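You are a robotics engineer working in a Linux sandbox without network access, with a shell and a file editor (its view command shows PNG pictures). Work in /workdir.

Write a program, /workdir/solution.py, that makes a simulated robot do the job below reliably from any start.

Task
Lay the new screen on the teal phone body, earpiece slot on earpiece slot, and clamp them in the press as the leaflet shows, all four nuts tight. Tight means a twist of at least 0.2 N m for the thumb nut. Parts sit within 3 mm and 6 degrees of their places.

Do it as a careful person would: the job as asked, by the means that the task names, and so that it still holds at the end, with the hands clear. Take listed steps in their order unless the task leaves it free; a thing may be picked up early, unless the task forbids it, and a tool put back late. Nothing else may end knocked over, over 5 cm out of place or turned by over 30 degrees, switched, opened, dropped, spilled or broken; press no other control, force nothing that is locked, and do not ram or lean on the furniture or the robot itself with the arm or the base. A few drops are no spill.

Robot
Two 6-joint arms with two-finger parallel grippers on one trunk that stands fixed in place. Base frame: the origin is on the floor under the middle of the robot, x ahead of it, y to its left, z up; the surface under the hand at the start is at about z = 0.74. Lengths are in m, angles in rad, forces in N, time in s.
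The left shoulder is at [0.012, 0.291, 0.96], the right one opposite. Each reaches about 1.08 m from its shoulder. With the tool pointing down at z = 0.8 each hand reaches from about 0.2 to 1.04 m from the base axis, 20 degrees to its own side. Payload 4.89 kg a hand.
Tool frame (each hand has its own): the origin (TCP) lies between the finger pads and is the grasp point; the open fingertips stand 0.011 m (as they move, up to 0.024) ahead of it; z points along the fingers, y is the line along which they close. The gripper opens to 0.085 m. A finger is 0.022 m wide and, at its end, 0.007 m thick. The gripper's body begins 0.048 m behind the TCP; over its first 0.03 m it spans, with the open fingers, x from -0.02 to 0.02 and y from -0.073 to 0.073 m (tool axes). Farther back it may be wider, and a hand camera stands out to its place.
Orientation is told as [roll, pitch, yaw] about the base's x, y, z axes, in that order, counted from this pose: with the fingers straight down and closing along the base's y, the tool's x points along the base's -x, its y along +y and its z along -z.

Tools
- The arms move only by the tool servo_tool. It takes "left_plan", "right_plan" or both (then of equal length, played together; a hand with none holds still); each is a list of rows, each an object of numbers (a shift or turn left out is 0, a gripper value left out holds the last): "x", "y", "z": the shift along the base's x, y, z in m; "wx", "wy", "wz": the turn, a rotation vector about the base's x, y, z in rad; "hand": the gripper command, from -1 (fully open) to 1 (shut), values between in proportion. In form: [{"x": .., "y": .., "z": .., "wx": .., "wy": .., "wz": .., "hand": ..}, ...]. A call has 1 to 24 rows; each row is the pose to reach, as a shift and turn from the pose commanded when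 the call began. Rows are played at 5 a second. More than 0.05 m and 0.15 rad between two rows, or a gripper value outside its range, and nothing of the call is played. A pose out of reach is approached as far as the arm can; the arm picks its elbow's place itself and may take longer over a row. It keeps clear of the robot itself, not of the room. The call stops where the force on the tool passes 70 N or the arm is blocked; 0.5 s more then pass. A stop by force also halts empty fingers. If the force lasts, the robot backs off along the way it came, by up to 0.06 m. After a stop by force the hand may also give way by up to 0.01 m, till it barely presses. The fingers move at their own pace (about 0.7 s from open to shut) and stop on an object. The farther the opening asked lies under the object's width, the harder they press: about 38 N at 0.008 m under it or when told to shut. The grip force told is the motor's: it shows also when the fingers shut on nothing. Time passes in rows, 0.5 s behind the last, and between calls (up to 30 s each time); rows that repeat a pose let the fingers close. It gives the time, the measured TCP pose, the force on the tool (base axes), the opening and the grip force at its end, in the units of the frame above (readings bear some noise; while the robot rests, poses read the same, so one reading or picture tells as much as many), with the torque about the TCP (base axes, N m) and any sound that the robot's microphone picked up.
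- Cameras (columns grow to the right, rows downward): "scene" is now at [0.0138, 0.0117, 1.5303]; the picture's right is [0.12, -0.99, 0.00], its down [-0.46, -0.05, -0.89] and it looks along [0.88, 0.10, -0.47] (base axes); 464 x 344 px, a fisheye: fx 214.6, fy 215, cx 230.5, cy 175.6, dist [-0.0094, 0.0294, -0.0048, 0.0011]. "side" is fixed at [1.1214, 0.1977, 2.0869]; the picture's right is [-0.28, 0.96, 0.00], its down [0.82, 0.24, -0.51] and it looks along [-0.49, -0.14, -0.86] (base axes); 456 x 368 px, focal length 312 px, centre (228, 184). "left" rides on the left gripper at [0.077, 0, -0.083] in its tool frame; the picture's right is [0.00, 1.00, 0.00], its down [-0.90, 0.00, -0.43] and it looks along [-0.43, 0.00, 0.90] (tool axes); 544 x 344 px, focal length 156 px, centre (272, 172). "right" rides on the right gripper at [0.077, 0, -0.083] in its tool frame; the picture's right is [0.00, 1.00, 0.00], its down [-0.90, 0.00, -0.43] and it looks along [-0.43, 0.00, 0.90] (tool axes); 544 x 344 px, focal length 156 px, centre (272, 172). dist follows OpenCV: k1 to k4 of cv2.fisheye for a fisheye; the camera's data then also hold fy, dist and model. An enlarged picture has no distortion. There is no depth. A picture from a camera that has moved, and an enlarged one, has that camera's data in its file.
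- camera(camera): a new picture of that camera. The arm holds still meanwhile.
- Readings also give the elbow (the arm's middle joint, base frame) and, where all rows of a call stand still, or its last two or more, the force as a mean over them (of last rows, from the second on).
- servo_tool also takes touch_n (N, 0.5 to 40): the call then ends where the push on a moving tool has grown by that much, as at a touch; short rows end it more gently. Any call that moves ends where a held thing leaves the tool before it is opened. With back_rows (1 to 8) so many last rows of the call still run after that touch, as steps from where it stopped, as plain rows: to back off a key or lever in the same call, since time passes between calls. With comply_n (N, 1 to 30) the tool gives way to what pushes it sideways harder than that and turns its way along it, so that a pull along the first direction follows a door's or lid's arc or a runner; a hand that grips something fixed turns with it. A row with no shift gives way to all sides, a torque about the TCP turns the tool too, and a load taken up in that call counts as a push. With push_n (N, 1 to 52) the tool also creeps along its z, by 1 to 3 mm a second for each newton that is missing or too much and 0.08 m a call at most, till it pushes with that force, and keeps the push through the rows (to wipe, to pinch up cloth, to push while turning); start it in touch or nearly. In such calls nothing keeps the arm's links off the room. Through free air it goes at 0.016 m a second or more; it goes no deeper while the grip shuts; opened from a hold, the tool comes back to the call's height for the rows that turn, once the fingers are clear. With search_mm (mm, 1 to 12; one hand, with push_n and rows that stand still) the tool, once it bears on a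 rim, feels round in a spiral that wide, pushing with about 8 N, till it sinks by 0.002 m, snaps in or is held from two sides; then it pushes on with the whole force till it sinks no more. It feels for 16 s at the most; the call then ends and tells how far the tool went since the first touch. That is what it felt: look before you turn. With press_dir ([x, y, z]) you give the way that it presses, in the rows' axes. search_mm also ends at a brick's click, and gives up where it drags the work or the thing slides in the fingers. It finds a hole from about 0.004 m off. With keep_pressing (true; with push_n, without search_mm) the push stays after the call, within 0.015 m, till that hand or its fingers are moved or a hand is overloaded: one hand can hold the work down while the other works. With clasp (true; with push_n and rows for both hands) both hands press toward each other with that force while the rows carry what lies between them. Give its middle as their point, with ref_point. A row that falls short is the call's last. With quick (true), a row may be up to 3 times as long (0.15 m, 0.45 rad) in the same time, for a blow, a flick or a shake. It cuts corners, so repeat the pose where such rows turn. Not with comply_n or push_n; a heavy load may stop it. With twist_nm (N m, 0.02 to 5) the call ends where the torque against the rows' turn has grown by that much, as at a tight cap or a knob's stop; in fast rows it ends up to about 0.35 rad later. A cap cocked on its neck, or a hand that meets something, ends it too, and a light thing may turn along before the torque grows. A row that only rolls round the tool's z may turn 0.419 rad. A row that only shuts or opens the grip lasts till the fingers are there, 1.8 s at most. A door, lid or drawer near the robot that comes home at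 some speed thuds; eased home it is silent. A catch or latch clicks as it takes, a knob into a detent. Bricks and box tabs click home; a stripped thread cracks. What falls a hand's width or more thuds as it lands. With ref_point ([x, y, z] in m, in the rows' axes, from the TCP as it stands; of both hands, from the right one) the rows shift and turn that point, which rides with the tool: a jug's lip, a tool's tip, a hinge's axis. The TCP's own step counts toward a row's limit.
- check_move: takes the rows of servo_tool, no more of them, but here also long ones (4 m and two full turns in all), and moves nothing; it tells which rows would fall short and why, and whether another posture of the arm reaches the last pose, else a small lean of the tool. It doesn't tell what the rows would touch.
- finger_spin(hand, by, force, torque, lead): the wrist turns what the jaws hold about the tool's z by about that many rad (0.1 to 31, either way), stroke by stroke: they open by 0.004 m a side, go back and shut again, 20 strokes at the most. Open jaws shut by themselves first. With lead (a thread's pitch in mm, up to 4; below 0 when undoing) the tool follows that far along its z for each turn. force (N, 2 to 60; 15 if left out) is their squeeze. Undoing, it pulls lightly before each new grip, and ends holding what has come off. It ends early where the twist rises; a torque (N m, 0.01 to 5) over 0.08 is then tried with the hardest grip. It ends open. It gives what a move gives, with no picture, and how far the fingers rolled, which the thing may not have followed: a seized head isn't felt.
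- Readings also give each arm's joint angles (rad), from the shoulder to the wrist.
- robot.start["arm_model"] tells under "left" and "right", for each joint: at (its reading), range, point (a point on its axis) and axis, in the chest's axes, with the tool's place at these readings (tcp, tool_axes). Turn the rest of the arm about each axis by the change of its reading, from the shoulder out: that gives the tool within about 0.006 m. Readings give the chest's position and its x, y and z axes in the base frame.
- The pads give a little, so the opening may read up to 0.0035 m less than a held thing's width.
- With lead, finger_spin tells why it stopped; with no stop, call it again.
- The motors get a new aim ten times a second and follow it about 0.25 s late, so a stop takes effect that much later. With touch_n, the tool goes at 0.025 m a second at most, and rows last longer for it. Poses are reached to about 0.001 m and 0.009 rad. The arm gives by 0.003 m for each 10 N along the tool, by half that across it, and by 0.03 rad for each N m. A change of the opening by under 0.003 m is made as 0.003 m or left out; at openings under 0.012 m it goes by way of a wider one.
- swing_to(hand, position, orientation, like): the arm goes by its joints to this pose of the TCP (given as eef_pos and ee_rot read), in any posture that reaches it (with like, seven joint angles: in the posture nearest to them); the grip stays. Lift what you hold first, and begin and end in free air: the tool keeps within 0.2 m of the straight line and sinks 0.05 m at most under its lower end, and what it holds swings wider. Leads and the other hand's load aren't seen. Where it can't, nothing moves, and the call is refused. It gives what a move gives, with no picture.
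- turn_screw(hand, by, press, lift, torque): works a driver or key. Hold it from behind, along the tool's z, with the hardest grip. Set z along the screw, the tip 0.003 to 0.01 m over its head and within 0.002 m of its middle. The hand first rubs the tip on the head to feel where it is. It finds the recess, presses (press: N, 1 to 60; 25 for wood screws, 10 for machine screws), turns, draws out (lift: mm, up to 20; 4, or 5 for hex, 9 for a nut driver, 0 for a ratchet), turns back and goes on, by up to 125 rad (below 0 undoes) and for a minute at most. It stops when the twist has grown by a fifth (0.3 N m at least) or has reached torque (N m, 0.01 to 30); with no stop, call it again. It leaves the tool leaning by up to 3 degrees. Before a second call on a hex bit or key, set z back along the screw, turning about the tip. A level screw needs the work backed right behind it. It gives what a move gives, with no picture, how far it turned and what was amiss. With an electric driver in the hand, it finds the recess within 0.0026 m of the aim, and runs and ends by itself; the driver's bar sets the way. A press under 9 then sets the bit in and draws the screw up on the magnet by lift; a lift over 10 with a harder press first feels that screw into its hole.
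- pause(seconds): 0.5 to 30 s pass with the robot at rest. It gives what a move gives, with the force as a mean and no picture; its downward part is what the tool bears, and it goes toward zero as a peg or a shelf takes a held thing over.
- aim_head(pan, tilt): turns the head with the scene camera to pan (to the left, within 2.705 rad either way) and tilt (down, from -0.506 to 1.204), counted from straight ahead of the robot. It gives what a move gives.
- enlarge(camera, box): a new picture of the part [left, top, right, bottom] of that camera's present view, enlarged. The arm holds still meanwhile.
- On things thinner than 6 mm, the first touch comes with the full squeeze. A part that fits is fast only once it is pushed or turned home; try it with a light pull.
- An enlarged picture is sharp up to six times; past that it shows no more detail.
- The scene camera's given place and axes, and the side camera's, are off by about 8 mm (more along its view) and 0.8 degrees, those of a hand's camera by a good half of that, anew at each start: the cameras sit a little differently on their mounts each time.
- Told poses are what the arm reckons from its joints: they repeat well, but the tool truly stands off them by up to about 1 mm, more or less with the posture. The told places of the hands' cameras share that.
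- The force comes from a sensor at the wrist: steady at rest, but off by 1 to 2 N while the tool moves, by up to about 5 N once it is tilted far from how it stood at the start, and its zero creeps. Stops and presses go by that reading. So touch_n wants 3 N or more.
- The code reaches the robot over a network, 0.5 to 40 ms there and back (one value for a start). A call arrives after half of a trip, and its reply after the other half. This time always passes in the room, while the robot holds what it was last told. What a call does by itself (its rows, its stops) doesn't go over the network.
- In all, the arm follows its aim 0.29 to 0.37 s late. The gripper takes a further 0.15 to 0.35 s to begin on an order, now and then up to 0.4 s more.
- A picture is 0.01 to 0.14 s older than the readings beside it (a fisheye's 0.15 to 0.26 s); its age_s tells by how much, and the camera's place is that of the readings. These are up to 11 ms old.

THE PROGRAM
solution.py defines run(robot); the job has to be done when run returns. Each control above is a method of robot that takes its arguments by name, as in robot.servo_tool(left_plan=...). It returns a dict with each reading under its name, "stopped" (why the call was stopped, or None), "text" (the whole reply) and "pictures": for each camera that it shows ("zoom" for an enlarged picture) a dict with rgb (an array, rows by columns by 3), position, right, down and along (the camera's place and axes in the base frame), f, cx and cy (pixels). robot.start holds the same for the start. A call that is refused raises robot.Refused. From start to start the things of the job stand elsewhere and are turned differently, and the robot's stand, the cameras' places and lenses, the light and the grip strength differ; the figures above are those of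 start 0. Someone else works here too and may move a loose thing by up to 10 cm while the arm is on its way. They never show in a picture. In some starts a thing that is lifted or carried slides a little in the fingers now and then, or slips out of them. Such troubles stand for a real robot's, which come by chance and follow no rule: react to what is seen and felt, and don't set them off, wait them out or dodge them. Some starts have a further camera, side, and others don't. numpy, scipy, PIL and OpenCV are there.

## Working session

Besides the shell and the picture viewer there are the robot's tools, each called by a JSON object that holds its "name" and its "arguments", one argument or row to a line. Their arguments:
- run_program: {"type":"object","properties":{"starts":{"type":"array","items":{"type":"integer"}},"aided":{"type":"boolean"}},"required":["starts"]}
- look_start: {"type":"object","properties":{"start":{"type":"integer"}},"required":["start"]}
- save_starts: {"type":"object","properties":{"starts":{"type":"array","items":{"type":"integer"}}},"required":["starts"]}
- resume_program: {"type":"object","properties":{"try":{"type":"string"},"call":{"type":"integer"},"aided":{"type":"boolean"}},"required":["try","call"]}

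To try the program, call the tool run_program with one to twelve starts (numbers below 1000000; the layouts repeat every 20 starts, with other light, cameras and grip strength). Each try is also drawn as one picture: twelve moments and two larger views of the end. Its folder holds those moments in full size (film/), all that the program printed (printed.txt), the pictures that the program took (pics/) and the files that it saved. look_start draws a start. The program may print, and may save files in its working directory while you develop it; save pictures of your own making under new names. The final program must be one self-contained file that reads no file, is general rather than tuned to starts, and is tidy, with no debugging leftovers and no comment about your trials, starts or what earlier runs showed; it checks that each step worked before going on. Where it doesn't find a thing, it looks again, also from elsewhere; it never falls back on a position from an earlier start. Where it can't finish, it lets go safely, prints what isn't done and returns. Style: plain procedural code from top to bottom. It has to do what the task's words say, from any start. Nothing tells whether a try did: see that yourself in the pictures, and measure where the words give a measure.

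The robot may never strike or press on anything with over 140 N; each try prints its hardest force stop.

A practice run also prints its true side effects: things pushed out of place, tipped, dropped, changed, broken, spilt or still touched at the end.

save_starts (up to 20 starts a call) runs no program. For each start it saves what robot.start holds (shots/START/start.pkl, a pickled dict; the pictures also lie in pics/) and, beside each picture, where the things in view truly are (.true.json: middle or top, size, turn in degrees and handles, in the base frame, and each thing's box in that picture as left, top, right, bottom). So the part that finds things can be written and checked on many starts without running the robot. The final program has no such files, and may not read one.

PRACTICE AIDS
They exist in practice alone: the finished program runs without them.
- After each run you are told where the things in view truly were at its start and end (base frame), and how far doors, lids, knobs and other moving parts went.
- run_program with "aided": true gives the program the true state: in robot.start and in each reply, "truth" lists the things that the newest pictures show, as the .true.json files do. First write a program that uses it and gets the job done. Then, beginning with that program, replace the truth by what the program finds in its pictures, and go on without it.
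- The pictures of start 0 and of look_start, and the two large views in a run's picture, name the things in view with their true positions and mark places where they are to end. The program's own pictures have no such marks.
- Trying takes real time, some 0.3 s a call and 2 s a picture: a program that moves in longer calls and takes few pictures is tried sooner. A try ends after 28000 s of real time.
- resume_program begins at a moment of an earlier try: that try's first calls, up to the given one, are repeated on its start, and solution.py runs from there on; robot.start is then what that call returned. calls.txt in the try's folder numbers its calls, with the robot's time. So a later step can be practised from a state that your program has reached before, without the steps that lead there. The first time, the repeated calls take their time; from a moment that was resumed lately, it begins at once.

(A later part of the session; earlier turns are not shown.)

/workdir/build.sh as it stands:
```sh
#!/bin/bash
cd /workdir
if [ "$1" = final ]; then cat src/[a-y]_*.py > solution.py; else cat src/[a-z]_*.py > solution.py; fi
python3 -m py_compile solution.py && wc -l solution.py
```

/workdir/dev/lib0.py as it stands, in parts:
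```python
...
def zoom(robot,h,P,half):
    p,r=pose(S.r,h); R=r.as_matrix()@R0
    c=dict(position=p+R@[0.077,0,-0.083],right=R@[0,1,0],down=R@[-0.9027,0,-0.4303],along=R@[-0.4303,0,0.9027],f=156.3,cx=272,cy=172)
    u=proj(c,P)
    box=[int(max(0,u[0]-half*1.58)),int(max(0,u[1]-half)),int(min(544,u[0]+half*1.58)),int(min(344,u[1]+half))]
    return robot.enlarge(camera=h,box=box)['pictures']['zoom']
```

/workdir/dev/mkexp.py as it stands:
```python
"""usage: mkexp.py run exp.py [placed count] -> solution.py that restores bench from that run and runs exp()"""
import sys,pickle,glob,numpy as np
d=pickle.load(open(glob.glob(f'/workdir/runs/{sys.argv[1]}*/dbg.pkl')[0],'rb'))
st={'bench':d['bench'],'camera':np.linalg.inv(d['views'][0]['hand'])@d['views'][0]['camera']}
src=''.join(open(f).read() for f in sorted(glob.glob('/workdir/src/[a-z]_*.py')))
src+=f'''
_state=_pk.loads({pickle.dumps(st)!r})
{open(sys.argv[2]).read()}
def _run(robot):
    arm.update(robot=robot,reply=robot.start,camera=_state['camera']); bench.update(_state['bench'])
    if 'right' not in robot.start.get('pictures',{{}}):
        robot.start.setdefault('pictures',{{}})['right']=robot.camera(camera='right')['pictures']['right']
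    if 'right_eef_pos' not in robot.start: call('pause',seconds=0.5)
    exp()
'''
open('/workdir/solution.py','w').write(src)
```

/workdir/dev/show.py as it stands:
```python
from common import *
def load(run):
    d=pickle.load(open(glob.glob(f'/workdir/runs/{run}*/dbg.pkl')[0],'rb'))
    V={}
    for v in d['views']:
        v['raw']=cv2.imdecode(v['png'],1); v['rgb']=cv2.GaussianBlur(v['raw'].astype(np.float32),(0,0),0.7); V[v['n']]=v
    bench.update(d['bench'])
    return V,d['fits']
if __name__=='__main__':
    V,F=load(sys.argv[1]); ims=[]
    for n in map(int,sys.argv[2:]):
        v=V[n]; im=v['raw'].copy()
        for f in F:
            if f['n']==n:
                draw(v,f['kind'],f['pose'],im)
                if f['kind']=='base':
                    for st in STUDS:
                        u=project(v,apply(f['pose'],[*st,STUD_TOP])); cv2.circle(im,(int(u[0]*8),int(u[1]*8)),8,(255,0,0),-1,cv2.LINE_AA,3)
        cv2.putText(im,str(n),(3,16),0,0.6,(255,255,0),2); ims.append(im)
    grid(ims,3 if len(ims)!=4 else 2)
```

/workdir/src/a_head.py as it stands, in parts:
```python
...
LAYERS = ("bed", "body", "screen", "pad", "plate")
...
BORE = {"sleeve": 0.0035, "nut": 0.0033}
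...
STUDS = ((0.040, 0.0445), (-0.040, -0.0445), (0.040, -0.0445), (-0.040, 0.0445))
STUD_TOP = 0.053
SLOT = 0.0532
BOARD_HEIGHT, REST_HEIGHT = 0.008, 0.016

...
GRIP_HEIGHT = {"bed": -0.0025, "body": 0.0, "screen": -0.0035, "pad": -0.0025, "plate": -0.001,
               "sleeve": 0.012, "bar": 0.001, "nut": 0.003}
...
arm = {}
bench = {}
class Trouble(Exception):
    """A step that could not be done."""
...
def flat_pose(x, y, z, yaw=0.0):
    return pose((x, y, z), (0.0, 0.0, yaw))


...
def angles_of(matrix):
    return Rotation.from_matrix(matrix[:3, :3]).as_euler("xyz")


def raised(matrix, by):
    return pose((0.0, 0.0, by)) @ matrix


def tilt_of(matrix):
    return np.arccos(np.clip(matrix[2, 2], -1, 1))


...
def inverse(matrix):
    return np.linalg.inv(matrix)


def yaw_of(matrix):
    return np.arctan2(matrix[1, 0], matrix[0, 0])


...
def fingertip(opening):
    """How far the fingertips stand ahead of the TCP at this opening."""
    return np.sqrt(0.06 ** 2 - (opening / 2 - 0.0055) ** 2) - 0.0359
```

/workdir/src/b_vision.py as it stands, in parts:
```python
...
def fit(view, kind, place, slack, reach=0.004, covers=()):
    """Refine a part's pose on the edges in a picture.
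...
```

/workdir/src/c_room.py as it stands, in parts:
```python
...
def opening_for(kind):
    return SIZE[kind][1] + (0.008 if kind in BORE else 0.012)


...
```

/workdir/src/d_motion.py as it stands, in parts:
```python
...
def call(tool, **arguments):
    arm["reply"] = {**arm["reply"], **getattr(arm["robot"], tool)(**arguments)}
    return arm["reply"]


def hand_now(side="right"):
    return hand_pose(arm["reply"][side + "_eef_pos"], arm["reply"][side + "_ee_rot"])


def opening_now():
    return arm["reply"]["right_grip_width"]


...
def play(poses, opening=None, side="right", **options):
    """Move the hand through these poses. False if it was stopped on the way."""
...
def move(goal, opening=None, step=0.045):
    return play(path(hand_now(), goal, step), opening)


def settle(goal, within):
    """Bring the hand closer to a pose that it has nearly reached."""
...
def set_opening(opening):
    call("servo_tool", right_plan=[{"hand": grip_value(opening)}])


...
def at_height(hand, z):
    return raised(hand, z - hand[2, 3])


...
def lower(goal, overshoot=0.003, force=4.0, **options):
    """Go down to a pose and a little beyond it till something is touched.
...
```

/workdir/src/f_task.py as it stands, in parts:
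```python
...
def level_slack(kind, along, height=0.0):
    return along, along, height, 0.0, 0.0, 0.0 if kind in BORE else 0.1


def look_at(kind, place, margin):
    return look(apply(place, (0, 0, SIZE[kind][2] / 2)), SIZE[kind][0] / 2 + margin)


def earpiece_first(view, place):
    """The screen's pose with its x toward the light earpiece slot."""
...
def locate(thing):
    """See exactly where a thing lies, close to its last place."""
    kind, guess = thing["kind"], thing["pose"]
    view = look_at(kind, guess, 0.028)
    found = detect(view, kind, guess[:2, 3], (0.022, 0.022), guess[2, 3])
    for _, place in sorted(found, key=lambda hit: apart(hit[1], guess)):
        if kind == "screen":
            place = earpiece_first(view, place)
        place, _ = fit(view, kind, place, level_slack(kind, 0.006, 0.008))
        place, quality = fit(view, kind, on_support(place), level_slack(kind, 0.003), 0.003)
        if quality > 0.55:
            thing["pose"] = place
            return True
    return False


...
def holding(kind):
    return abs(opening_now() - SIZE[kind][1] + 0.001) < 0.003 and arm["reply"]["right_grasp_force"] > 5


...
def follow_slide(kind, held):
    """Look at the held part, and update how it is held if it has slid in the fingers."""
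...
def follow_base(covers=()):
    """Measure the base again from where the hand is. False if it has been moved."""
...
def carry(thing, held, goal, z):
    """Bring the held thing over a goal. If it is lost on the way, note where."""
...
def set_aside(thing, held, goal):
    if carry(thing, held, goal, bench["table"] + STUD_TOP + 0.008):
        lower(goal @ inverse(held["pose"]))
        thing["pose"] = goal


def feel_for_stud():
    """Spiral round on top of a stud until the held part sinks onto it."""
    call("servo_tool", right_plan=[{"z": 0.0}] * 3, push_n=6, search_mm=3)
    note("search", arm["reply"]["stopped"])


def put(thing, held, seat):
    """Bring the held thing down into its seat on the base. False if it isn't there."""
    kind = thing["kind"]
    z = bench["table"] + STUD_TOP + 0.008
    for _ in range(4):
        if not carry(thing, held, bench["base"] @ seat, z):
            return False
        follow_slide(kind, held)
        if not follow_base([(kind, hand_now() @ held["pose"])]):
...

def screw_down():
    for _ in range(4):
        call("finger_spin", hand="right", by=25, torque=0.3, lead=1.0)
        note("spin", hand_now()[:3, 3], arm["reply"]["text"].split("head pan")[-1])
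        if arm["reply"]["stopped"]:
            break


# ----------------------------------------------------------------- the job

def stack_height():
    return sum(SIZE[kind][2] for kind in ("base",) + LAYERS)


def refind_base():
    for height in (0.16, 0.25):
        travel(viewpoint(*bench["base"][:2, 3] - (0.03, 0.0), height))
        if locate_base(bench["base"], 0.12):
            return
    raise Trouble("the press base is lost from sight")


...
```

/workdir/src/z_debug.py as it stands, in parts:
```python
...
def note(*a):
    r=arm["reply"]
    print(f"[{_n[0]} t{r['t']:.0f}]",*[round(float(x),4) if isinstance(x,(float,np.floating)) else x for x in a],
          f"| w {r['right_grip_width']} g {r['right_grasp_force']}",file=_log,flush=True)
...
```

View /workdir/runs/015_start26/film.png

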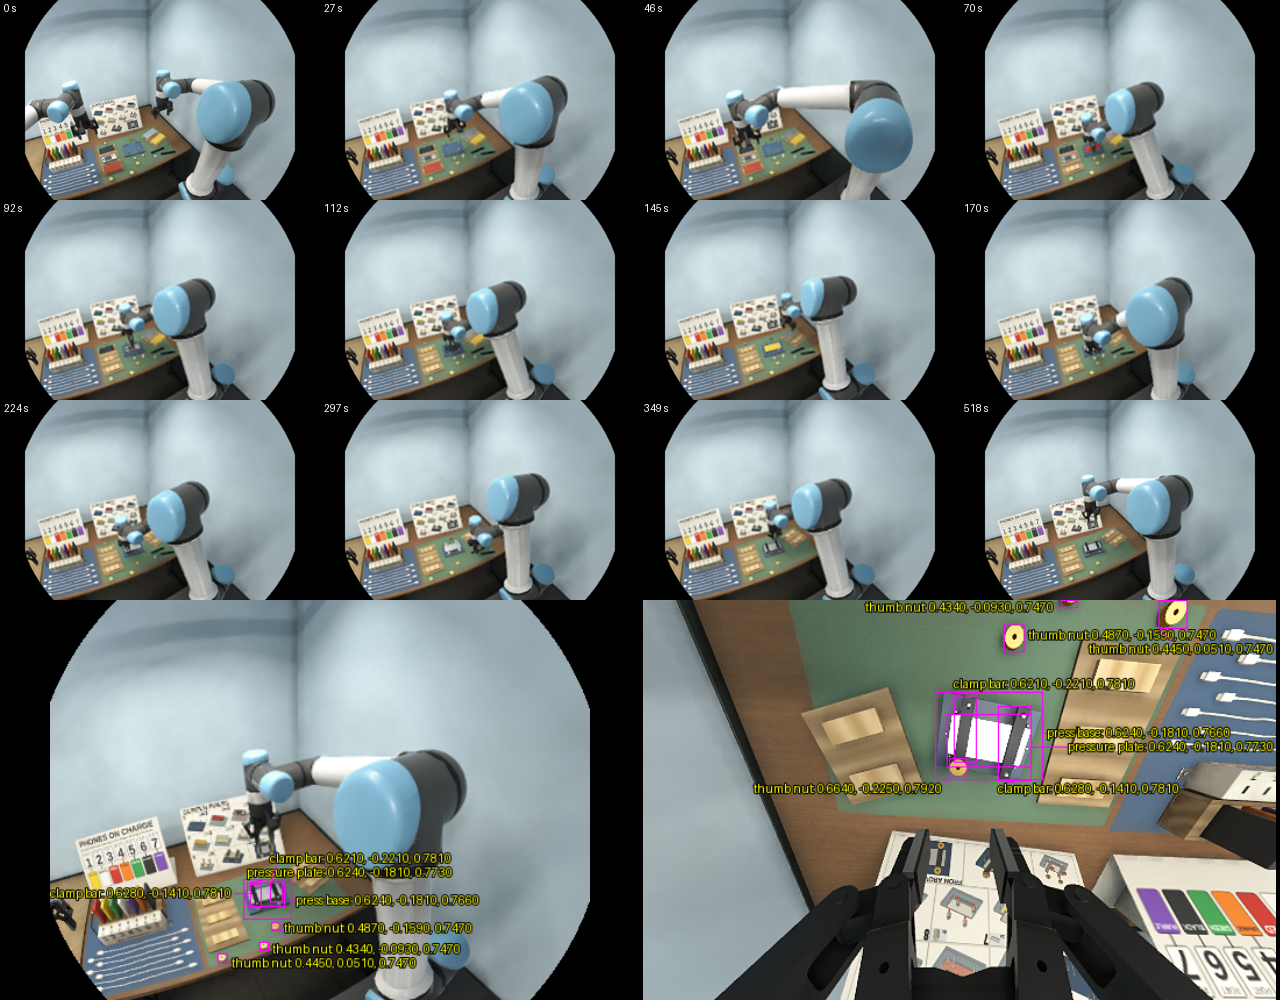

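```bash
cd /workdir; ls pics | head -20; ls runs/002_start0/pics runs/003_start0/pics | head -40; grep "fit base" runs/015_start26/log.txt | tail -12 | cut -c1-120; cd dev; python3 - <<'E'
from show import *
V,F=load('015')
last=None
for n,v in V.items():
    b=[(t['centre'][:2],t['yaw']) for t in v['truth'] or [] if t['name']=='press base']
    if b and b!=last: print(n,b); last=b
E
```

```text
runs/002_start0/pics:
000_left.json
000_left.png
000_right.json
000_right.png
000_scene.json
000_scene.png
000_side.json
000_side.png
002_scene.json
002_scene.png
003_zoom.json
003_zoom.png
004_zoom.json
004_zoom.png
005_zoom.json
005_zoom.png
006_zoom.json
006_zoom.png

runs/003_start0/pics:
000_left.json
000_left.png
000_right.json
000_right.png
000_scene.json
000_scene.png
000_side.json
000_side.png
006_right.json
006_right.png
007_zoom.json
007_zoom.png
008_zoom.json
008_zoom.png
009_zoom.json
009_zoom.png
010_zoom.json
010_zoom.png
011_zoom.json
[40 t64] fit base q 0.94 d [-0.17  0.08  0.  ] [ 0.  0. -0.] vs truth [ -0.8  -0.1 -18.9] tilt 0 | w 0.0589 g 20.3
[55 t84] fit base q 0.94 d [0.04 0.05 0.  ] [0. 0. 0.] vs truth [ -0.7  -0.2 -18.9] tilt 0 | w 0.0592 g 20.4
[71 t106] fit base q 0.94 d [ 0.34 -0.08  0.  ] [ 0.   0.  -0.1] vs truth [ -0.8  -0.5 -18.9] tilt 0 | w 0.0557 g 20.1
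[89 t134] fit base q 0.93 d [-0.05  0.01  0.  ] [0.  0.  0.1] vs truth [ -0.8  -0.5 -18.9] tilt 0 | w 0.0592 g 20.4
[106 t160] fit base q 0.93 d [-0.14 -0.05  0.  ] [0.  0.  0.1] vs truth [ -0.9  -0.3 -18.9] tilt 0 | w 0.0589 g 21.3
[124 t181] fit base q 0.96 d [-0.54  0.43  0.  ] [ 0.   0.  -0.1] vs truth [ -0.4   0.2 -18.9] tilt 0 | w 0.0147 g 12.7
[141 t201] fit base q 0.98 d [ 0.61 -0.68  0.  ] [0.  0.  0.2] vs truth [ -1.1  -0.4 -18.9] tilt 0 | w 0.0154 g 20.9
[158 t242] fit base q 0.98 d [ 0.26 -1.44  0.  ] [0. 0. 1.] vs truth [ -0.6  -0.4 -18.9] tilt 0 | w 0.016 g 13.7
[176 t282] fit base q 0.99 d [-0.64 -0.51  0.  ] [ 0.   0.  -0.2] vs truth [ -0.    0.2 -18.9] tilt 0 | w 0.0147 g 20.5
[191 t303] fit base q 1.00 d [0.09 0.09 0.  ] [ 0.   0.  -0.1] vs truth [  0.1   0.1 -18.9] tilt 0 | w 0.0179 g 15.1
[207 t330] fit base q 0.99 d [ 0.64 -0.09  0.  ] [0. 0. 0.] vs truth [ -0.1  -0.5 -18.9] tilt 0 | w 0.0179 g 14.3
[224 t349] fit base q 0.96 d [-0.65  0.63  0.  ] [0. 0. 0.] vs truth [  0.6   0.1 -18.9] tilt 0 | w 0.0259 g 20.7
3 [([0.627, -0.181], -97.0)]
148 [([0.625, -0.181], -96.0)]
166 [([0.624, -0.181], -96.0)]
```

```bash
cd /workdir; python3 - <<'E'
from PIL import Image
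import glob
fs=sorted(glob.glob('runs/003_start0/pics/*zoom.png'))[:9]; print(fs)
ims=[Image.open(f).convert('RGB') for f in fs]
M=Image.new('RGB',(544*3,344*3))
for k,i in enumerate(ims): M.paste(i,((k%3)*544,(k//3)*344))
M.save('m1.png')
E
```

```text
['runs/003_start0/pics/007_zoom.png', 'runs/003_start0/pics/008_zoom.png', 'runs/003_start0/pics/009_zoom.png', 'runs/003_start0/pics/010_zoom.png', 'runs/003_start0/pics/011_zoom.png', 'runs/003_start0/pics/015_zoom.png', 'runs/003_start0/pics/020_zoom.png', 'runs/003_start0/pics/024_zoom.png', 'runs/003_start0/pics/029_zoom.png']
```

View /workdir/m1.png

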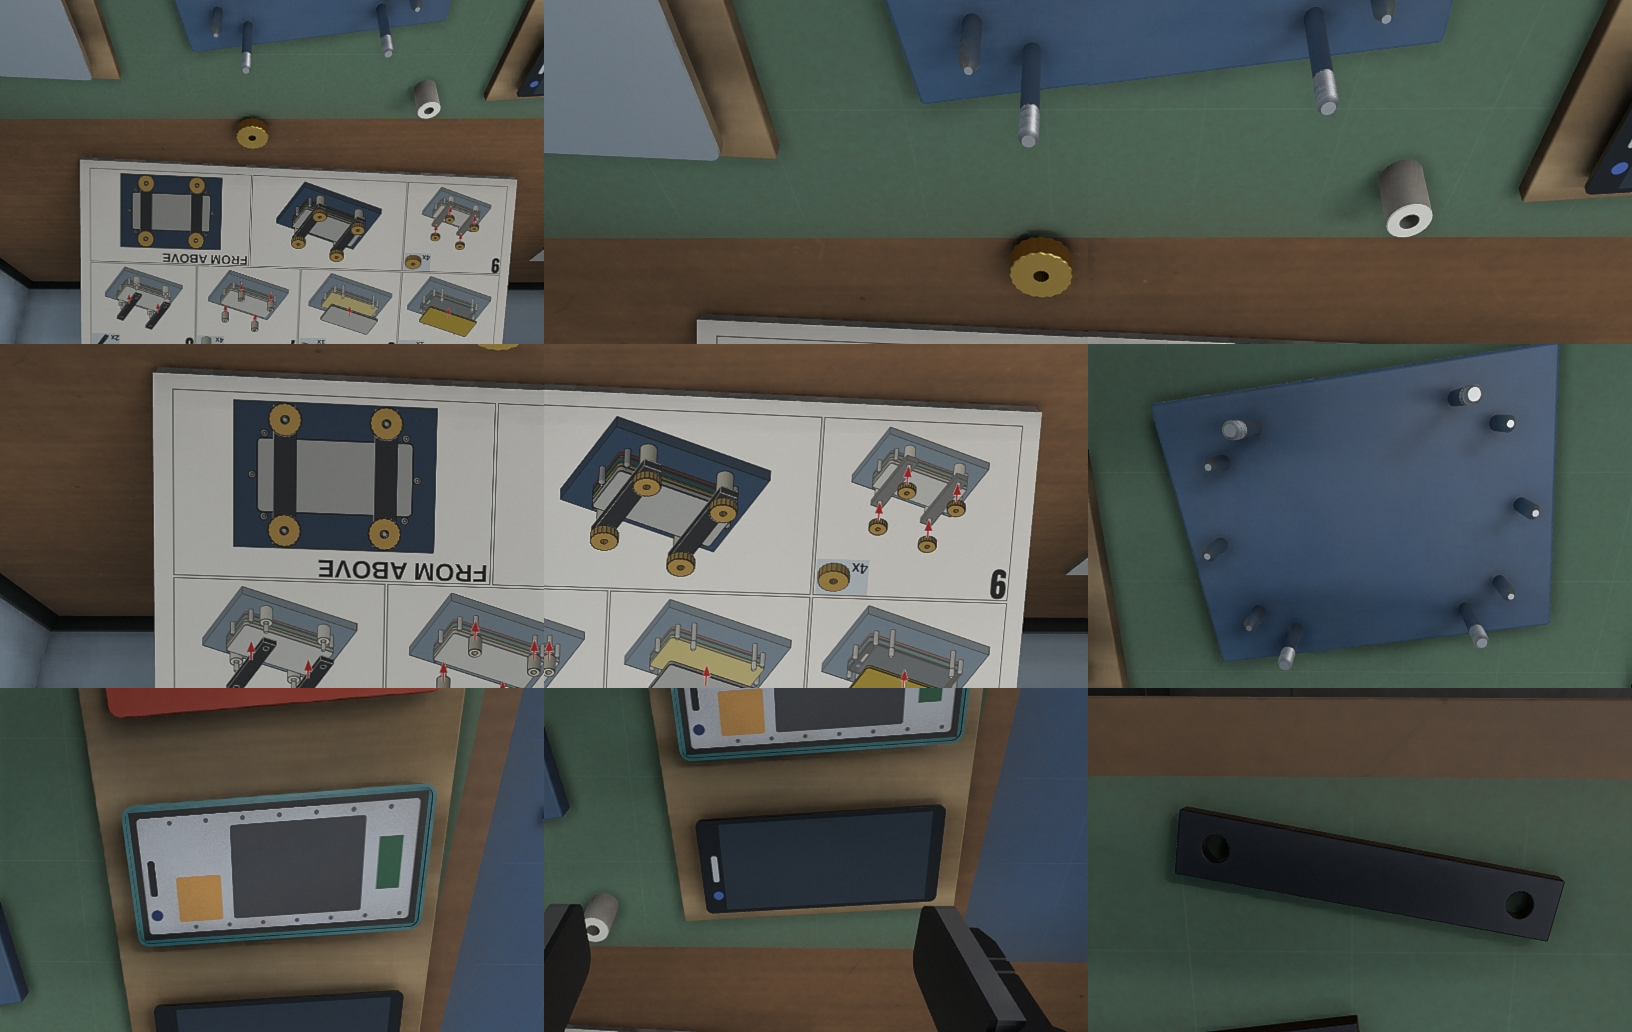

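```bash
cd /workdir; ls -la --time-style=full-iso runs/015_start26/pics | sed -n '4p;$p'; ls -la --time-style=full-iso runs/015_start26/ | cut -c30-; cat > dev/e3.py <<'E'
np.set_printoptions(precision=3,suppress=True,linewidth=170)
def tr():
    r=call('enlarge',camera='right',box=[180,120,364,236])
    return [(t['name'][:5],t['yaw'],t['centre'][2]) for t in r['truth'] if t['name']=='press base' or t['name']=='thumb nut' and t['centre'][2]>0.78]
def exp():
    call('pause',seconds=0.5); print('open',arm['reply']['right_ft_torque'],tr())
    call('servo_tool',right_plan=[{'hand':1.0}]); print('shut',opening_now(),arm['reply']['right_grasp_force'],arm['reply']['right_ft_torque'],tr())
    for k in range(10):
        r=call('servo_tool',right_plan=[{'wz':-0.015}]*3)
        print(k,r['right_ee_rot'][2],r['right_ft_torque'],r['right_ft_force'],opening_now(),r['stopped'],tr())
        if abs(r['right_ft_torque'][2])>0.42: break
    for k in range(14):
        r=call('servo_tool',right_plan=[{'wz':0.02}]*3)
        print(k,r['right_ee_rot'][2],r['right_ft_torque'],r['right_ft_force'],opening_now(),r['stopped'],tr())
E
python3 dev/mkexp.py 015 dev/e3.py
```

```text
-rw-r--r-- 1 agent agent    196 1970-01-01 00:00:00.000000000 +0000 000_left.json
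-rw-r--r-- 1 agent agent 256824 1970-01-01 00:00:00.000000000 +0000 260_zoom.png

 4096 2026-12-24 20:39:27.319160437 +0000 .
 4096 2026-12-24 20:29:21.023131453 +0000 ..
19792 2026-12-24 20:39:08.313866884 +0000 all.txt
 4898 1970-01-01 00:00:00.000000000 +0000 calls.txt
15644 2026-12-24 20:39:08.323159529 +0000 dbg.pkl
 4096 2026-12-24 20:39:27.287160436 +0000 film
62256 1970-01-01 00:00:00.000000000 +0000 film.png
17051 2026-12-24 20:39:06.144218601 +0000 log.txt
 4096 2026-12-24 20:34:59.621793795 +0000 pics
   15 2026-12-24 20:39:06.144218601 +0000 printed.txt
50372 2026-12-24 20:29:21.029652384 +0000 solution.py
```

{"name": "resume_program", "arguments": {
  "try": "015_start26",
  "call": 229,
  "aided": true
}}

```text
start 26: the program ran to its end; ended at 549 s after 53 calls; force stops 0; side effects: sp nut1 is still touched; picture: runs/016_start26/film.png
truly, at the start (base frame, m): press base middle [0.627, -0.181, 0.766], turned -97.0 degrees; silicone bed middle [0.52, 0.015, 0.758], turned -90.0 degrees; bare phone body middle [0.61, 0.015, 0.76], turned -90.0 degrees; new screen middle [0.7, 0.015, 0.757], turned -90.0 degrees; soft pad middle [0.62, -0.399, 0.758], turned -72.0 degrees; pressure plate middle [0.705, -0.371, 0.759], turned -72.0 degrees; clamp bar middle [0.465, -0.398, 0.744], turned -20.0 degrees; clamp bar middle [0.525, -0.343, 0.744], turned -2.0 degrees; stop sleeve middle [0.477, -0.295, 0.751], turned 53.0 degrees; stop sleeve middle [0.531, -0.158, 0.751], turned -51.0 degrees; stop sleeve middle [0.767, 0.012, 0.751], turned 22.0 degrees; stop sleeve middle [0.527, -0.223, 0.751], turned 119.0 degrees; thumb nut middle [0.487, -0.159, 0.747], turned 112.0 degrees; thumb nut middle [0.728, -0.205, 0.747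], turned 102.0 degrees; thumb nut middle [0.434, -0.093, 0.747], turned 78.0 degrees; thumb nut middle [0.445, 0.051, 0.747], turned -162.0 degrees
truly, at the end (base frame, m): press base middle [0.624, -0.181, 0.766], turned -96.0 degrees; silicone bed middle [0.624, -0.181, 0.756], turned -96.0 degrees; bare phone body middle [0.624, -0.182, 0.762], turned -96.0 degrees; new screen middle [0.624, -0.181, 0.765], turned -96.0 degrees; soft pad middle [0.624, -0.181, 0.768], turned 84.0 degrees; pressure plate middle [0.624, -0.181, 0.773], turned 84.0 degrees; clamp bar middle [0.628, -0.141, 0.781], turned -96.0 degrees; clamp bar middle [0.621, -0.221, 0.781], turned -95.0 degrees; stop sleeve middle [0.576, -0.217, 0.765], turned -29.0 degrees; stop sleeve middle [0.665, -0.225, 0.765], turned -61.0 degrees; stop sleeve middle [0.673, -0.146, 0.765], turned 50.0 degrees; stop sleeve middle [0.584, -0.136, 0.765], turned -169.0 degrees; thumb nut middle [0.487, -0.159, 0.747], turned 112.0 degrees; thumb nut middle [0.664, -0.225, 0.792], turned 76.0 degrees; thumb nut middle [0.434, -0.093, 0.747], turned 78.0 degrees; thumb nut middle [0.445, 0.051, 0.747], turned -162.0 degrees
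humb', 72.0, 0.792)]
1 0.047 [0.25, -0.12, 0.18] [-1.2, -0.9, 0.1] 0.0243 None [('press', -96.0, 0.766), ('thumb', 72.0, 0.792)]
2 0.031 [0.07, -0.08, 0.26] [-0.9, -0.6, 0.1] 0.0243 None [('press', -96.0, 0.766), ('thumb', 71.0, 0.792)]
3 0.018 [0.09, -0.05, 0.25] [-0.3, -0.3, 0.4] 0.0243 None [('press', -96.0, 0.766), ('thumb', 71.0, 0.792)]
4 0.0 [0.02, -0.11, 0.26] [0.3, -0.3, -0.1] 0.0243 None [('press', -96.0, 0.766), ('thumb', 70.0, 0.792)]
5 -0.012 [0.12, -0.1, 0.22] [-0.4, -0.8, -0.6] 0.0243 None [('press', -96.0, 0.766), ('thumb', 70.0, 0.792)]
6 -0.033 [0.15, 0.01, 0.2] [-0.4, -1.6, 1.0] 0.0243 None [('press', -96.0, 0.766), ('thumb', 70.0, 0.792)]
7 -0.044 [0.24, -0.04, 0.23] [-0.3, -1.1, 0.2] 0.025 None [('press', -96.0, 0.766), ('thumb', 69.0, 0.792)]
8 -0.059 [0.17, 0.03, 0.26] [0.6, -1.7, -0.6] 0.025 None [('press', -96.0, 0.766), ('thumb', 69.0, 0.792)]
9 -0.071 [0.24, -0.06, 0.19] [-1.0, -1.3, 0.2] 0.025 None [('press', -96.0, 0.766), ('thumb', 69.0, 0.792)]
0 -0.063 [0.1, 0.01, 0.05] [0.2, -1.0, -0.5] 0.025 None [('press', -96.0, 0.766), ('thumb', 69.0, 0.792)]
1 -0.042 [0.12, -0.01, 0.08] [0.6, -1.0, -0.4] 0.0243 None [('press', -96.0, 0.766), ('thumb', 69.0, 0.792)]
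2 -0.021 [0.1, -0.04, 0.06] [-0.4, -0.8, 0.4] 0.0243 None [('press', -96.0, 0.766), ('thumb', 69.0, 0.792)]
3 -0.005 [0.11, 0.01, -0.07] [0.0, -0.7, 0.5] 0.024 None [('press', -96.0, 0.766), ('thumb', 69.0, 0.792)]
4 0.015 [0.17, 0.03, -0.1] [0.8, -1.1, 0.1] 0.024 None [('press', -96.0, 0.766), ('thumb', 69.0, 0.792)]
5 0.03 [0.01, 0.0, -0.07] [0.2, -0.5, -0.1] 0.024 None [('press', -96.0, 0.766), ('thumb', 69.0, 0.792)]
6 0.052 [0.26, 0.01, -0.19] [0.3, -1.6, -0.1] 0.024 None [('press', -96.0, 0.766), ('thumb', 69.0, 0.792)]
7 0.074 [0.07, -0.05, -0.25] [-0.8, 0.6, 0.6] 0.0243 None [('press', -96.0, 0.766), ('thumb', 70.0, 0.792)]
8 0.09 [0.05, 0.01, -0.25] [0.9, -1.3, 0.0] 0.0243 None [('press', -96.0, 0.766), ('thumb', 71.0, 0.792)]
9 0.113 [-0.03, -0.08, -0.14] [-0.9, 0.0, 0.2] 0.0243 None [('press', -96.0, 0.766), ('thumb', 72.0, 0.792)]
10 0.131 [0.0, -0.12, -0.19] [0.2, -1.2, -0.5] 0.0243 None [('press', -96.0, 0.766), ('thumb', 73.0, 0.792)]
11 0.154 [0.34, 0.03, -0.19] [-0.1, -1.4, -0.2] 0.0243 None [('press', -96.0, 0.766), ('thumb', 74.0, 0.792)]
12 0.175 [0.21, -0.05, -0.21] [-1.4, -0.4, 0.4] 0.0243 None [('press', -96.0, 0.766), ('thumb', 75.0, 0.792)]
13 0.194 [-0.03, -0.11, -0.13] [0.1, -0.8, -0.2] 0.0243 None [('press', -96.0, 0.766), ('thumb', 76.0, 0.792)]
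```

```bash
cd /workdir; cat > dev/e3.py <<'E'
np.set_printoptions(precision=3,suppress=True,linewidth=170)
def tr():
    r=call('enlarge',camera='right',box=[180,120,364,236])
    return [t['yaw'] for t in r['truth'] if t['name']=='press base' or t['name']=='thumb nut' and t['centre'][2]>0.78]
def exp():
    print('zero',[call('pause',seconds=s)['right_ft_torque'][2] for s in (0.5,0.5,0.5,0.5,2,2,2,2)],tr())
    call('servo_tool',right_plan=[{'hand':1.0}]); print('shut',opening_now(),arm['reply']['right_grasp_force'],arm['reply']['right_ft_torque'],tr())
    for k in range(18):
        r=call('servo_tool',right_plan=[{'wz':-0.03},{'wz':-0.06}]); a=r['right_ft_torque'][2]
        r=call('pause',seconds=1.5)
        print(k,round(np.degrees(r['right_ee_rot'][2])),a,r['right_ft_torque'][2],r['right_ft_force'],opening_now(),tr(),[l for l in r['text'].split('\n') if 'sound' in l])
E
python3 dev/mkexp.py 015 dev/e3.py
```

```text
(no output)
```

{"name": "resume_program", "arguments": {
  "try": "015_start26",
  "call": 229,
  "aided": true
}}

```text
start 26: the program ran to its end; ended at 588 s after 66 calls; force stops 0; side effects: sp nut1 is still touched; picture: runs/017_start26/film.png
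truly, at the start (base frame, m): press base middle [0.627, -0.181, 0.766], turned -97.0 degrees; silicone bed middle [0.52, 0.015, 0.758], turned -90.0 degrees; bare phone body middle [0.61, 0.015, 0.76], turned -90.0 degrees; new screen middle [0.7, 0.015, 0.757], turned -90.0 degrees; soft pad middle [0.62, -0.399, 0.758], turned -72.0 degrees; pressure plate middle [0.705, -0.371, 0.759], turned -72.0 degrees; clamp bar middle [0.465, -0.398, 0.744], turned -20.0 degrees; clamp bar middle [0.525, -0.343, 0.744], turned -2.0 degrees; stop sleeve middle [0.477, -0.295, 0.751], turned 53.0 degrees; stop sleeve middle [0.531, -0.158, 0.751], turned -51.0 degrees; stop sleeve middle [0.767, 0.012, 0.751], turned 22.0 degrees; stop sleeve middle [0.527, -0.223, 0.751], turned 119.0 degrees; thumb nut middle [0.487, -0.159, 0.747], turned 112.0 degrees; thumb nut middle [0.728, -0.205, 0.747], turned 102.0 degrees; thumb nut middle [0.434, -0.093, 0.747], turned 78.0 degrees; thumb nut middle [0.445, 0.051, 0.747], turned -162.0 degrees
truly, at the end (base frame, m): press base middle [0.624, -0.181, 0.766], turned -96.0 degrees; silicone bed middle [0.624, -0.181, 0.756], turned -96.0 degrees; bare phone body middle [0.624, -0.182, 0.762], turned -96.0 degrees; soft pad middle [0.624, -0.181, 0.768], turned 84.0 degrees; pressure plate middle [0.624, -0.181, 0.773], turned 84.0 degrees; clamp bar middle [0.628, -0.141, 0.781], turned -96.0 degrees; clamp bar middle [0.621, -0.221, 0.781], turned -96.0 degrees; stop sleeve middle [0.576, -0.216, 0.765], turned -29.0 degrees; stop sleeve middle [0.665, -0.225, 0.765], turned -61.0 degrees; stop sleeve middle [0.673, -0.146, 0.765], turned 50.0 degrees; stop sleeve middle [0.584, -0.136, 0.765], turned -169.0 degrees;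 thumb nut middle [0.487, -0.159, 0.747], turned 112.0 degrees; thumb nut middle [0.664, -0.225, 0.792], turned 68.0 degrees; thumb nut middle [0.434, -0.093, 0.747], turned 78.0 degrees; thumb nut middle [0.445, 0.051, 0.747], turned -162.0 degrees; short parts rest middle [0.662, -0.385, 0.748], turned -72.0 degrees
zero [-0.01, 0.0, -0.01, -0.02, -0.01, -0.01, -0.01, -0.01] [-96.0, 73.0]
shut 0.024 20.5 [0.14, 0.01, 0.02] [-96.0, 73.0]
0 1 0.29 0.1 [0.1, -1.0, 0.6] 0.0243 [-96.0, 71.0] []
1 -3 0.3 0.12 [-1.1, -1.3, 1.0] 0.025 [-96.0, 71.0] []
2 -6 0.25 0.11 [-1.2, -1.9, 1.0] 0.0253 [-96.0, 70.0] []
3 -10 0.22 0.08 [-1.0, -1.7, 1.2] 0.0256 [-96.0, 70.0] []
4 -13 0.17 0.06 [-0.8, -1.5, 0.6] 0.0256 [-96.0, 70.0] []
5 -17 0.18 0.06 [-1.0, -1.7, 0.7] 0.0259 [-96.0, 70.0] []
6 -20 0.17 0.06 [-0.4, -0.8, 0.5] 0.0259 [-96.0, 70.0] []
7 -23 0.12 0.05 [0.5, -0.6, -0.3] 0.0259 [-96.0, 69.0] []
8 -27 0.07 -0.04 [-1.2, -0.9, 0.4] 0.0256 [-96.0, 69.0] []
9 -31 0.05 -0.05 [-1.3, -1.8, 1.0] 0.0256 [-96.0, 69.0] []
10 -34 0.03 -0.03 [-0.6, -3.9, 0.6] 0.0253 [-96.0, 69.0] []
11 -37 -0.02 -0.07 [-1.6, -3.5, -0.6] 0.025 [-96.0, 70.0] []
12 -41 -0.05 -0.08 [-2.8, -4.1, 1.0] 0.0243 [-96.0, 70.0] []
13 -44 0.26 0.14 [-0.8, -3.0, -0.1] 0.024 [-96.0, 69.0] []
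14 -47 0.31 0.16 [-0.8, -3.9, 0.0] 0.0243 [-96.0, 69.0] []
15 -51 0.26 0.15 [0.6, -4.6, 0.2] 0.025 [-96.0, 68.0] []
16 -54 0.24 0.11 [-1.0, -3.4, 0.5] 0.0253 [-96.0, 68.0] []
17 -58 0.23 0.14 [-2.2, -3.2, -0.3] 0.0256 [-96.0, 68.0] []
```

```bash
cat /workdir/runs/017*/printed.txt | head -8
```

```text
zero [-0.01, 0.0, -0.01, -0.02, -0.01, -0.01, -0.01, -0.01] [-96.0, 73.0]
shut 0.024 20.5 [0.14, 0.01, 0.02] [-96.0, 73.0]
0 1 0.29 0.1 [0.1, -1.0, 0.6] 0.0243 [-96.0, 71.0] []
1 -3 0.3 0.12 [-1.1, -1.3, 1.0] 0.025 [-96.0, 71.0] []
2 -6 0.25 0.11 [-1.2, -1.9, 1.0] 0.0253 [-96.0, 70.0] []
3 -10 0.22 0.08 [-1.0, -1.7, 1.2] 0.0256 [-96.0, 70.0] []
4 -13 0.17 0.06 [-0.8, -1.5, 0.6] 0.0256 [-96.0, 70.0] []
5 -17 0.18 0.06 [-1.0, -1.7, 0.7] 0.0259 [-96.0, 70.0] []
```

```bash
cd /workdir; grep -h -o "right_grasp_force[^,]*" runs/00[2-4]*/printed.txt | sort | uniq -c | sort -rn | head -3; grep -h "gripped bed\|gripped body" runs/00[6-9]*/log.txt | head -3; cat > dev/e3.py <<'E'
np.set_printoptions(precision=3,suppress=True,linewidth=170)
def tr():
    r=call('enlarge',camera='right',box=[180,120,364,236])
    return [t['yaw'] for t in r['truth'] if t['name']=='press base' or t['name']=='thumb nut' and t['centre'][2]>0.78]
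def exp():
    call('servo_tool',right_plan=[{'hand':1.0}])
    for sgn,n in ((1,12),(-1,14)):
      for k in range(n):
        r=call('servo_tool',right_plan=[{'wz':sgn*0.025*j} for j in (1,2,3,4)]); a=r['right_ft_torque'][2]
        print(sgn,round(np.degrees(r['right_ee_rot'][2])),a,opening_now(),tr())
    for tq in (0.35,0.45):
        r=call('finger_spin',hand='right',by=4,torque=tq,lead=1.0); print(r['text'].split('head pan')[-1][-200:],tr())
E
python3 dev/mkexp.py 015 dev/e3.py
```

```text
      1 right_grasp_force: 0.5
      1 right_grasp_force: 0.1
      1 right_grasp_force: 0.0
[37 t61] gripped bed | w 0.0592 g 23.6 F [0.5, 0.0, 0.8]
[58 t85] gripped body | w 0.0589 g 23.8 F [0.6, 0.0, -0.2]
```

{"name": "resume_program", "arguments": {
  "try": "015_start26",
  "call": 229,
  "aided": true
}}

```text
start 26: the program ran to its end; ended at 596 s after 58 calls; force stops 0; side effects: none; picture: runs/018_start26/film.png
truly, at the start (base frame, m): press base middle [0.627, -0.181, 0.766], turned -97.0 degrees; silicone bed middle [0.52, 0.015, 0.758], turned -90.0 degrees; bare phone body middle [0.61, 0.015, 0.76], turned -90.0 degrees; new screen middle [0.7, 0.015, 0.757], turned -90.0 degrees; soft pad middle [0.62, -0.399, 0.758], turned -72.0 degrees; pressure plate middle [0.705, -0.371, 0.759], turned -72.0 degrees; clamp bar middle [0.465, -0.398, 0.744], turned -20.0 degrees; clamp bar middle [0.525, -0.343, 0.744], turned -2.0 degrees; stop sleeve middle [0.477, -0.295, 0.751], turned 53.0 degrees; stop sleeve middle [0.531, -0.158, 0.751], turned -51.0 degrees; stop sleeve middle [0.767, 0.012, 0.751], turned 22.0 degrees; stop sleeve middle [0.527, -0.223, 0.751], turned 119.0 degrees; thumb nut middle [0.487, -0.159,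 0.747], turned 112.0 degrees; thumb nut middle [0.728, -0.205, 0.747], turned 102.0 degrees; thumb nut middle [0.434, -0.093, 0.747], turned 78.0 degrees; thumb nut middle [0.445, 0.051, 0.747], turned -162.0 degrees
truly, at the end (base frame, m): press base middle [0.624, -0.181, 0.766], turned -96.0 degrees; silicone bed middle [0.624, -0.181, 0.756], turned -96.0 degrees; bare phone body middle [0.624, -0.182, 0.762], turned -96.0 degrees; soft pad middle [0.624, -0.181, 0.768], turned 84.0 degrees; pressure plate middle [0.624, -0.181, 0.773], turned 84.0 degrees; clamp bar middle [0.628, -0.141, 0.781], turned -96.0 degrees; clamp bar middle [0.621, -0.221, 0.781], turned -96.0 degrees; stop sleeve middle [0.576, -0.217, 0.765], turned -29.0 degrees; stop sleeve middle [0.665, -0.225, 0.765], turned -61.0 degrees; stop sleeve middle [0.584, -0.136, 0.765], turned -169.0 degrees; thumb nut middle [0.487, -0.159, 0.747], turned 112.0 degrees; thumb nut middle [0.664, -0.225, 0.792], turned 68.0 degrees; thumb nut middle [0.434, -0.093, 0.747], turned 78.0 degrees; thumb nut middle [0.445, 0.051, 0.747], turned -162.0 degrees; short parts rest middle [0.662, -0.385, 0.748], turned -72.0 degrees; long parts rest middle [0.61, 0.015, 0.748], turned -90.0 degrees
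1 9 -0.24 0.024 [-96.0, 76.0]
1 15 -0.18 0.024 [-96.0, 81.0]
1 21 -0.12 0.024 [-96.0, 87.0]
1 27 -0.06 0.024 [-96.0, 93.0]
1 32 -0.07 0.024 [-96.0, 99.0]
1 38 -0.05 0.024 [-96.0, 104.0]
1 44 -0.05 0.024 [-96.0, 110.0]
1 50 -0.04 0.024 [-96.0, 116.0]
1 55 -0.04 0.024 [-96.0, 122.0]
1 61 -0.03 0.024 [-96.0, 128.0]
1 67 -0.05 0.024 [-96.0, 133.0]
1 73 -0.03 0.024 [-96.0, 139.0]
-1 67 0.02 0.024 [-96.0, 134.0]
-1 61 0.01 0.024 [-96.0, 128.0]
-1 56 0.01 0.024 [-96.0, 122.0]
-1 50 0.04 0.024 [-96.0, 117.0]
-1 44 0.02 0.024 [-96.0, 111.0]
-1 38 0.04 0.024 [-96.0, 105.0]
-1 33 0.05 0.024 [-96.0, 99.0]
-1 27 0.08 0.024 [-96.0, 94.0]
-1 21 0.05 0.024 [-96.0, 88.0]
-1 16 0.16 0.024 [-96.0, 83.0]
-1 10 0.23 0.024 [-96.0, 79.0]
-1 5 0.34 0.0243 [-96.0, 74.0]
-1 -1 0.24 0.025 [-96.0, 71.0]
-1 -7 0.21 0.0253 [-96.0, 71.0]
, tilt: [-0.539, 0.548]
fingers rolled: 3.997
strokes: 3 [-96.0, 69.0]
, tilt: [-0.539, 0.548]
fingers rolled: 3.997
strokes: 3 [-96.0, 68.0]
```

```bash
cat /workdir/runs/018*/printed.txt | head -8
```

```text
1 9 -0.24 0.024 [-96.0, 76.0]
1 15 -0.18 0.024 [-96.0, 81.0]
1 21 -0.12 0.024 [-96.0, 87.0]
1 27 -0.06 0.024 [-96.0, 93.0]
1 32 -0.07 0.024 [-96.0, 99.0]
1 38 -0.05 0.024 [-96.0, 104.0]
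1 44 -0.05 0.024 [-96.0, 110.0]
1 50 -0.04 0.024 [-96.0, 116.0]
```

```bash
cd /workdir; python3 - <<'E'
p='src/a_head.py'; s=open(p).read()
s=s.replace('''STUD_TOP = 0.053
''','''STUD_TOP = 0.053
PITCH_MM, TWIST = 1.0, 0.27
''')
open(p,'w').write(s)
p='src/f_task.py'; s=open(p).read()
a=s.index('def put('); b=s.index('# ----------------------------------------------------------------- the job')
s=s[:a]+'''def sink(kind, hand):
    """Lower the held part into the press, to this pose of the hand. True if it got there."""
    if kind in LAYERS and kind != "screen":
        gap = lower(hand, overshoot=0.0, force=20, comply_n=1.5)
    else:
        gap = lower(hand, overshoot=0.003 if kind in ("bar", "nut") else 0.0)
    note("put", kind, gap)
    if gap > (0.0 if kind == "nut" else 0.005) and kind not in LAYERS and holding(kind):
        call("servo_tool", right_plan=[{"z": 0.0}] * 3, push_n=6, search_mm=3)
        gap = hand_now()[2, 3] - hand[2, 3]
        note("search", gap, arm["reply"]["stopped"], arm["reply"]["text"].split("head pan")[-1].replace("\\n", " "))
    return gap < 0.002


def put(thing, held, seat):
    """Bring the held thing down into its seat on the base. False if it doesn't get there."""
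    kind = thing["kind"]
    z = bench["table"] + STUD_TOP + 0.008
    for _ in range(5):
        if not carry(thing, held, bench["base"] @ seat, z):
            return False
        follow_slide(kind, held)
        if not follow_base([(kind, hand_now() @ held["pose"])]):
            refind_base()
            continue
        goal = bench["base"] @ seat
        settle(at_height(goal, z - 0.004) @ inverse(held["pose"]), 0.0005)
        if kind in LAYERS:
            goal = raised(goal, -GRIP_HEIGHT[kind])
        if kind == "nut":
            goal = at_height(goal, bench["table"] + STUD_TOP)
        hand = goal @ inverse(held["pose"])
        if kind == "sleeve":
            hand = at_height(hand, bench["table"] + stack_height() + fingertip(0.016) + 0.0015)
        arrived = sink(kind, hand)
        if holding(kind) and kind not in BORE:
            follow_slide(kind, held)
            off = inverse(goal) @ hand_now() @ held["pose"]
            note("off", off[:3, 3] * 1000, np.degrees(angles_of(off)))
            arrived &= np.linalg.norm(off[:3, 3]) < 0.003 and tilt_of(off) < 0.03
        if arrived or not holding(kind):
            thing["pose"] = bench["base"] @ seat
            return True
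    set_aside(thing, held, thing["pose"])
    return False


def is_seated(kind, seat):
    """Check in a picture that a part lies in its seat."""
    place = bench["base"] @ seat
    view = look_at(kind, place, 0.014)
    if kind == "screen" and earpiece_first(view, place)[:2, 0] @ place[:2, 0] < 0:
        return False
    seen, quality = fit(view, kind, place, level_slack(kind, 0.003, 0.0 if kind in BORE else 0.003), 0.003)
    off = inverse(place) @ seen
    return quality > 0.6 and np.linalg.norm(off[:2, 3]) < 0.0028 and abs(off[2, 3]) < 0.003


def resists(yaw):
    """Turn the nut on with the hardest grip. True if it resists with the twist wanted."""
    hand = flat_pose(*hand_now()[:3, 3], yaw)
    move(hand)
    set_opening(0.0)
    stroke = [hand @ flat_pose(0, 0, 0, -0.04 * k) for k in range(1, 21)]
    stopped = holding("nut") and not play(stroke, twist_nm=TWIST)
    note("resists", stopped, arm["reply"]["right_ft_torque"], yaw_of(hand_now()) - yaw, arm["reply"]["stopped"])
    set_opening(opening_for("nut") + 0.004)
    return stopped


def screw_down():
    """Run the nut down its stud. True once it has twice been felt to be tight."""
    yaw = yaw_of(hand_now())
    for _ in range(4):
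        call("finger_spin", hand="right", by=15, torque=TWIST, lead=PITCH_MM)
        note("spin", hand_now()[:3, 3], arm["reply"]["text"].split("head pan")[-1].replace("\\n", " "))
        if arm["reply"]["stopped"]:
            break
    felt = 0
    for turn in (0.0, 0.2, 0.4, 0.6, 0.1):
        felt += resists(yaw + turn)
        if felt == 2:
            return True
    return False


'''+s[b:]
a=s.index('def feel_for_stud'); b=s.index('def sink(')
s=s[:a]+s[b:]
s=s.replace('''                screw_down()
                raise Trouble("stop")
''','''                done = screw_down()
''')
s=s.replace("if quality > 0.55:\n            thing","if quality > 0.65:\n            thing")
open(p,'w').write(s)
E
./build.sh
```

```text
1183 solution.py
```

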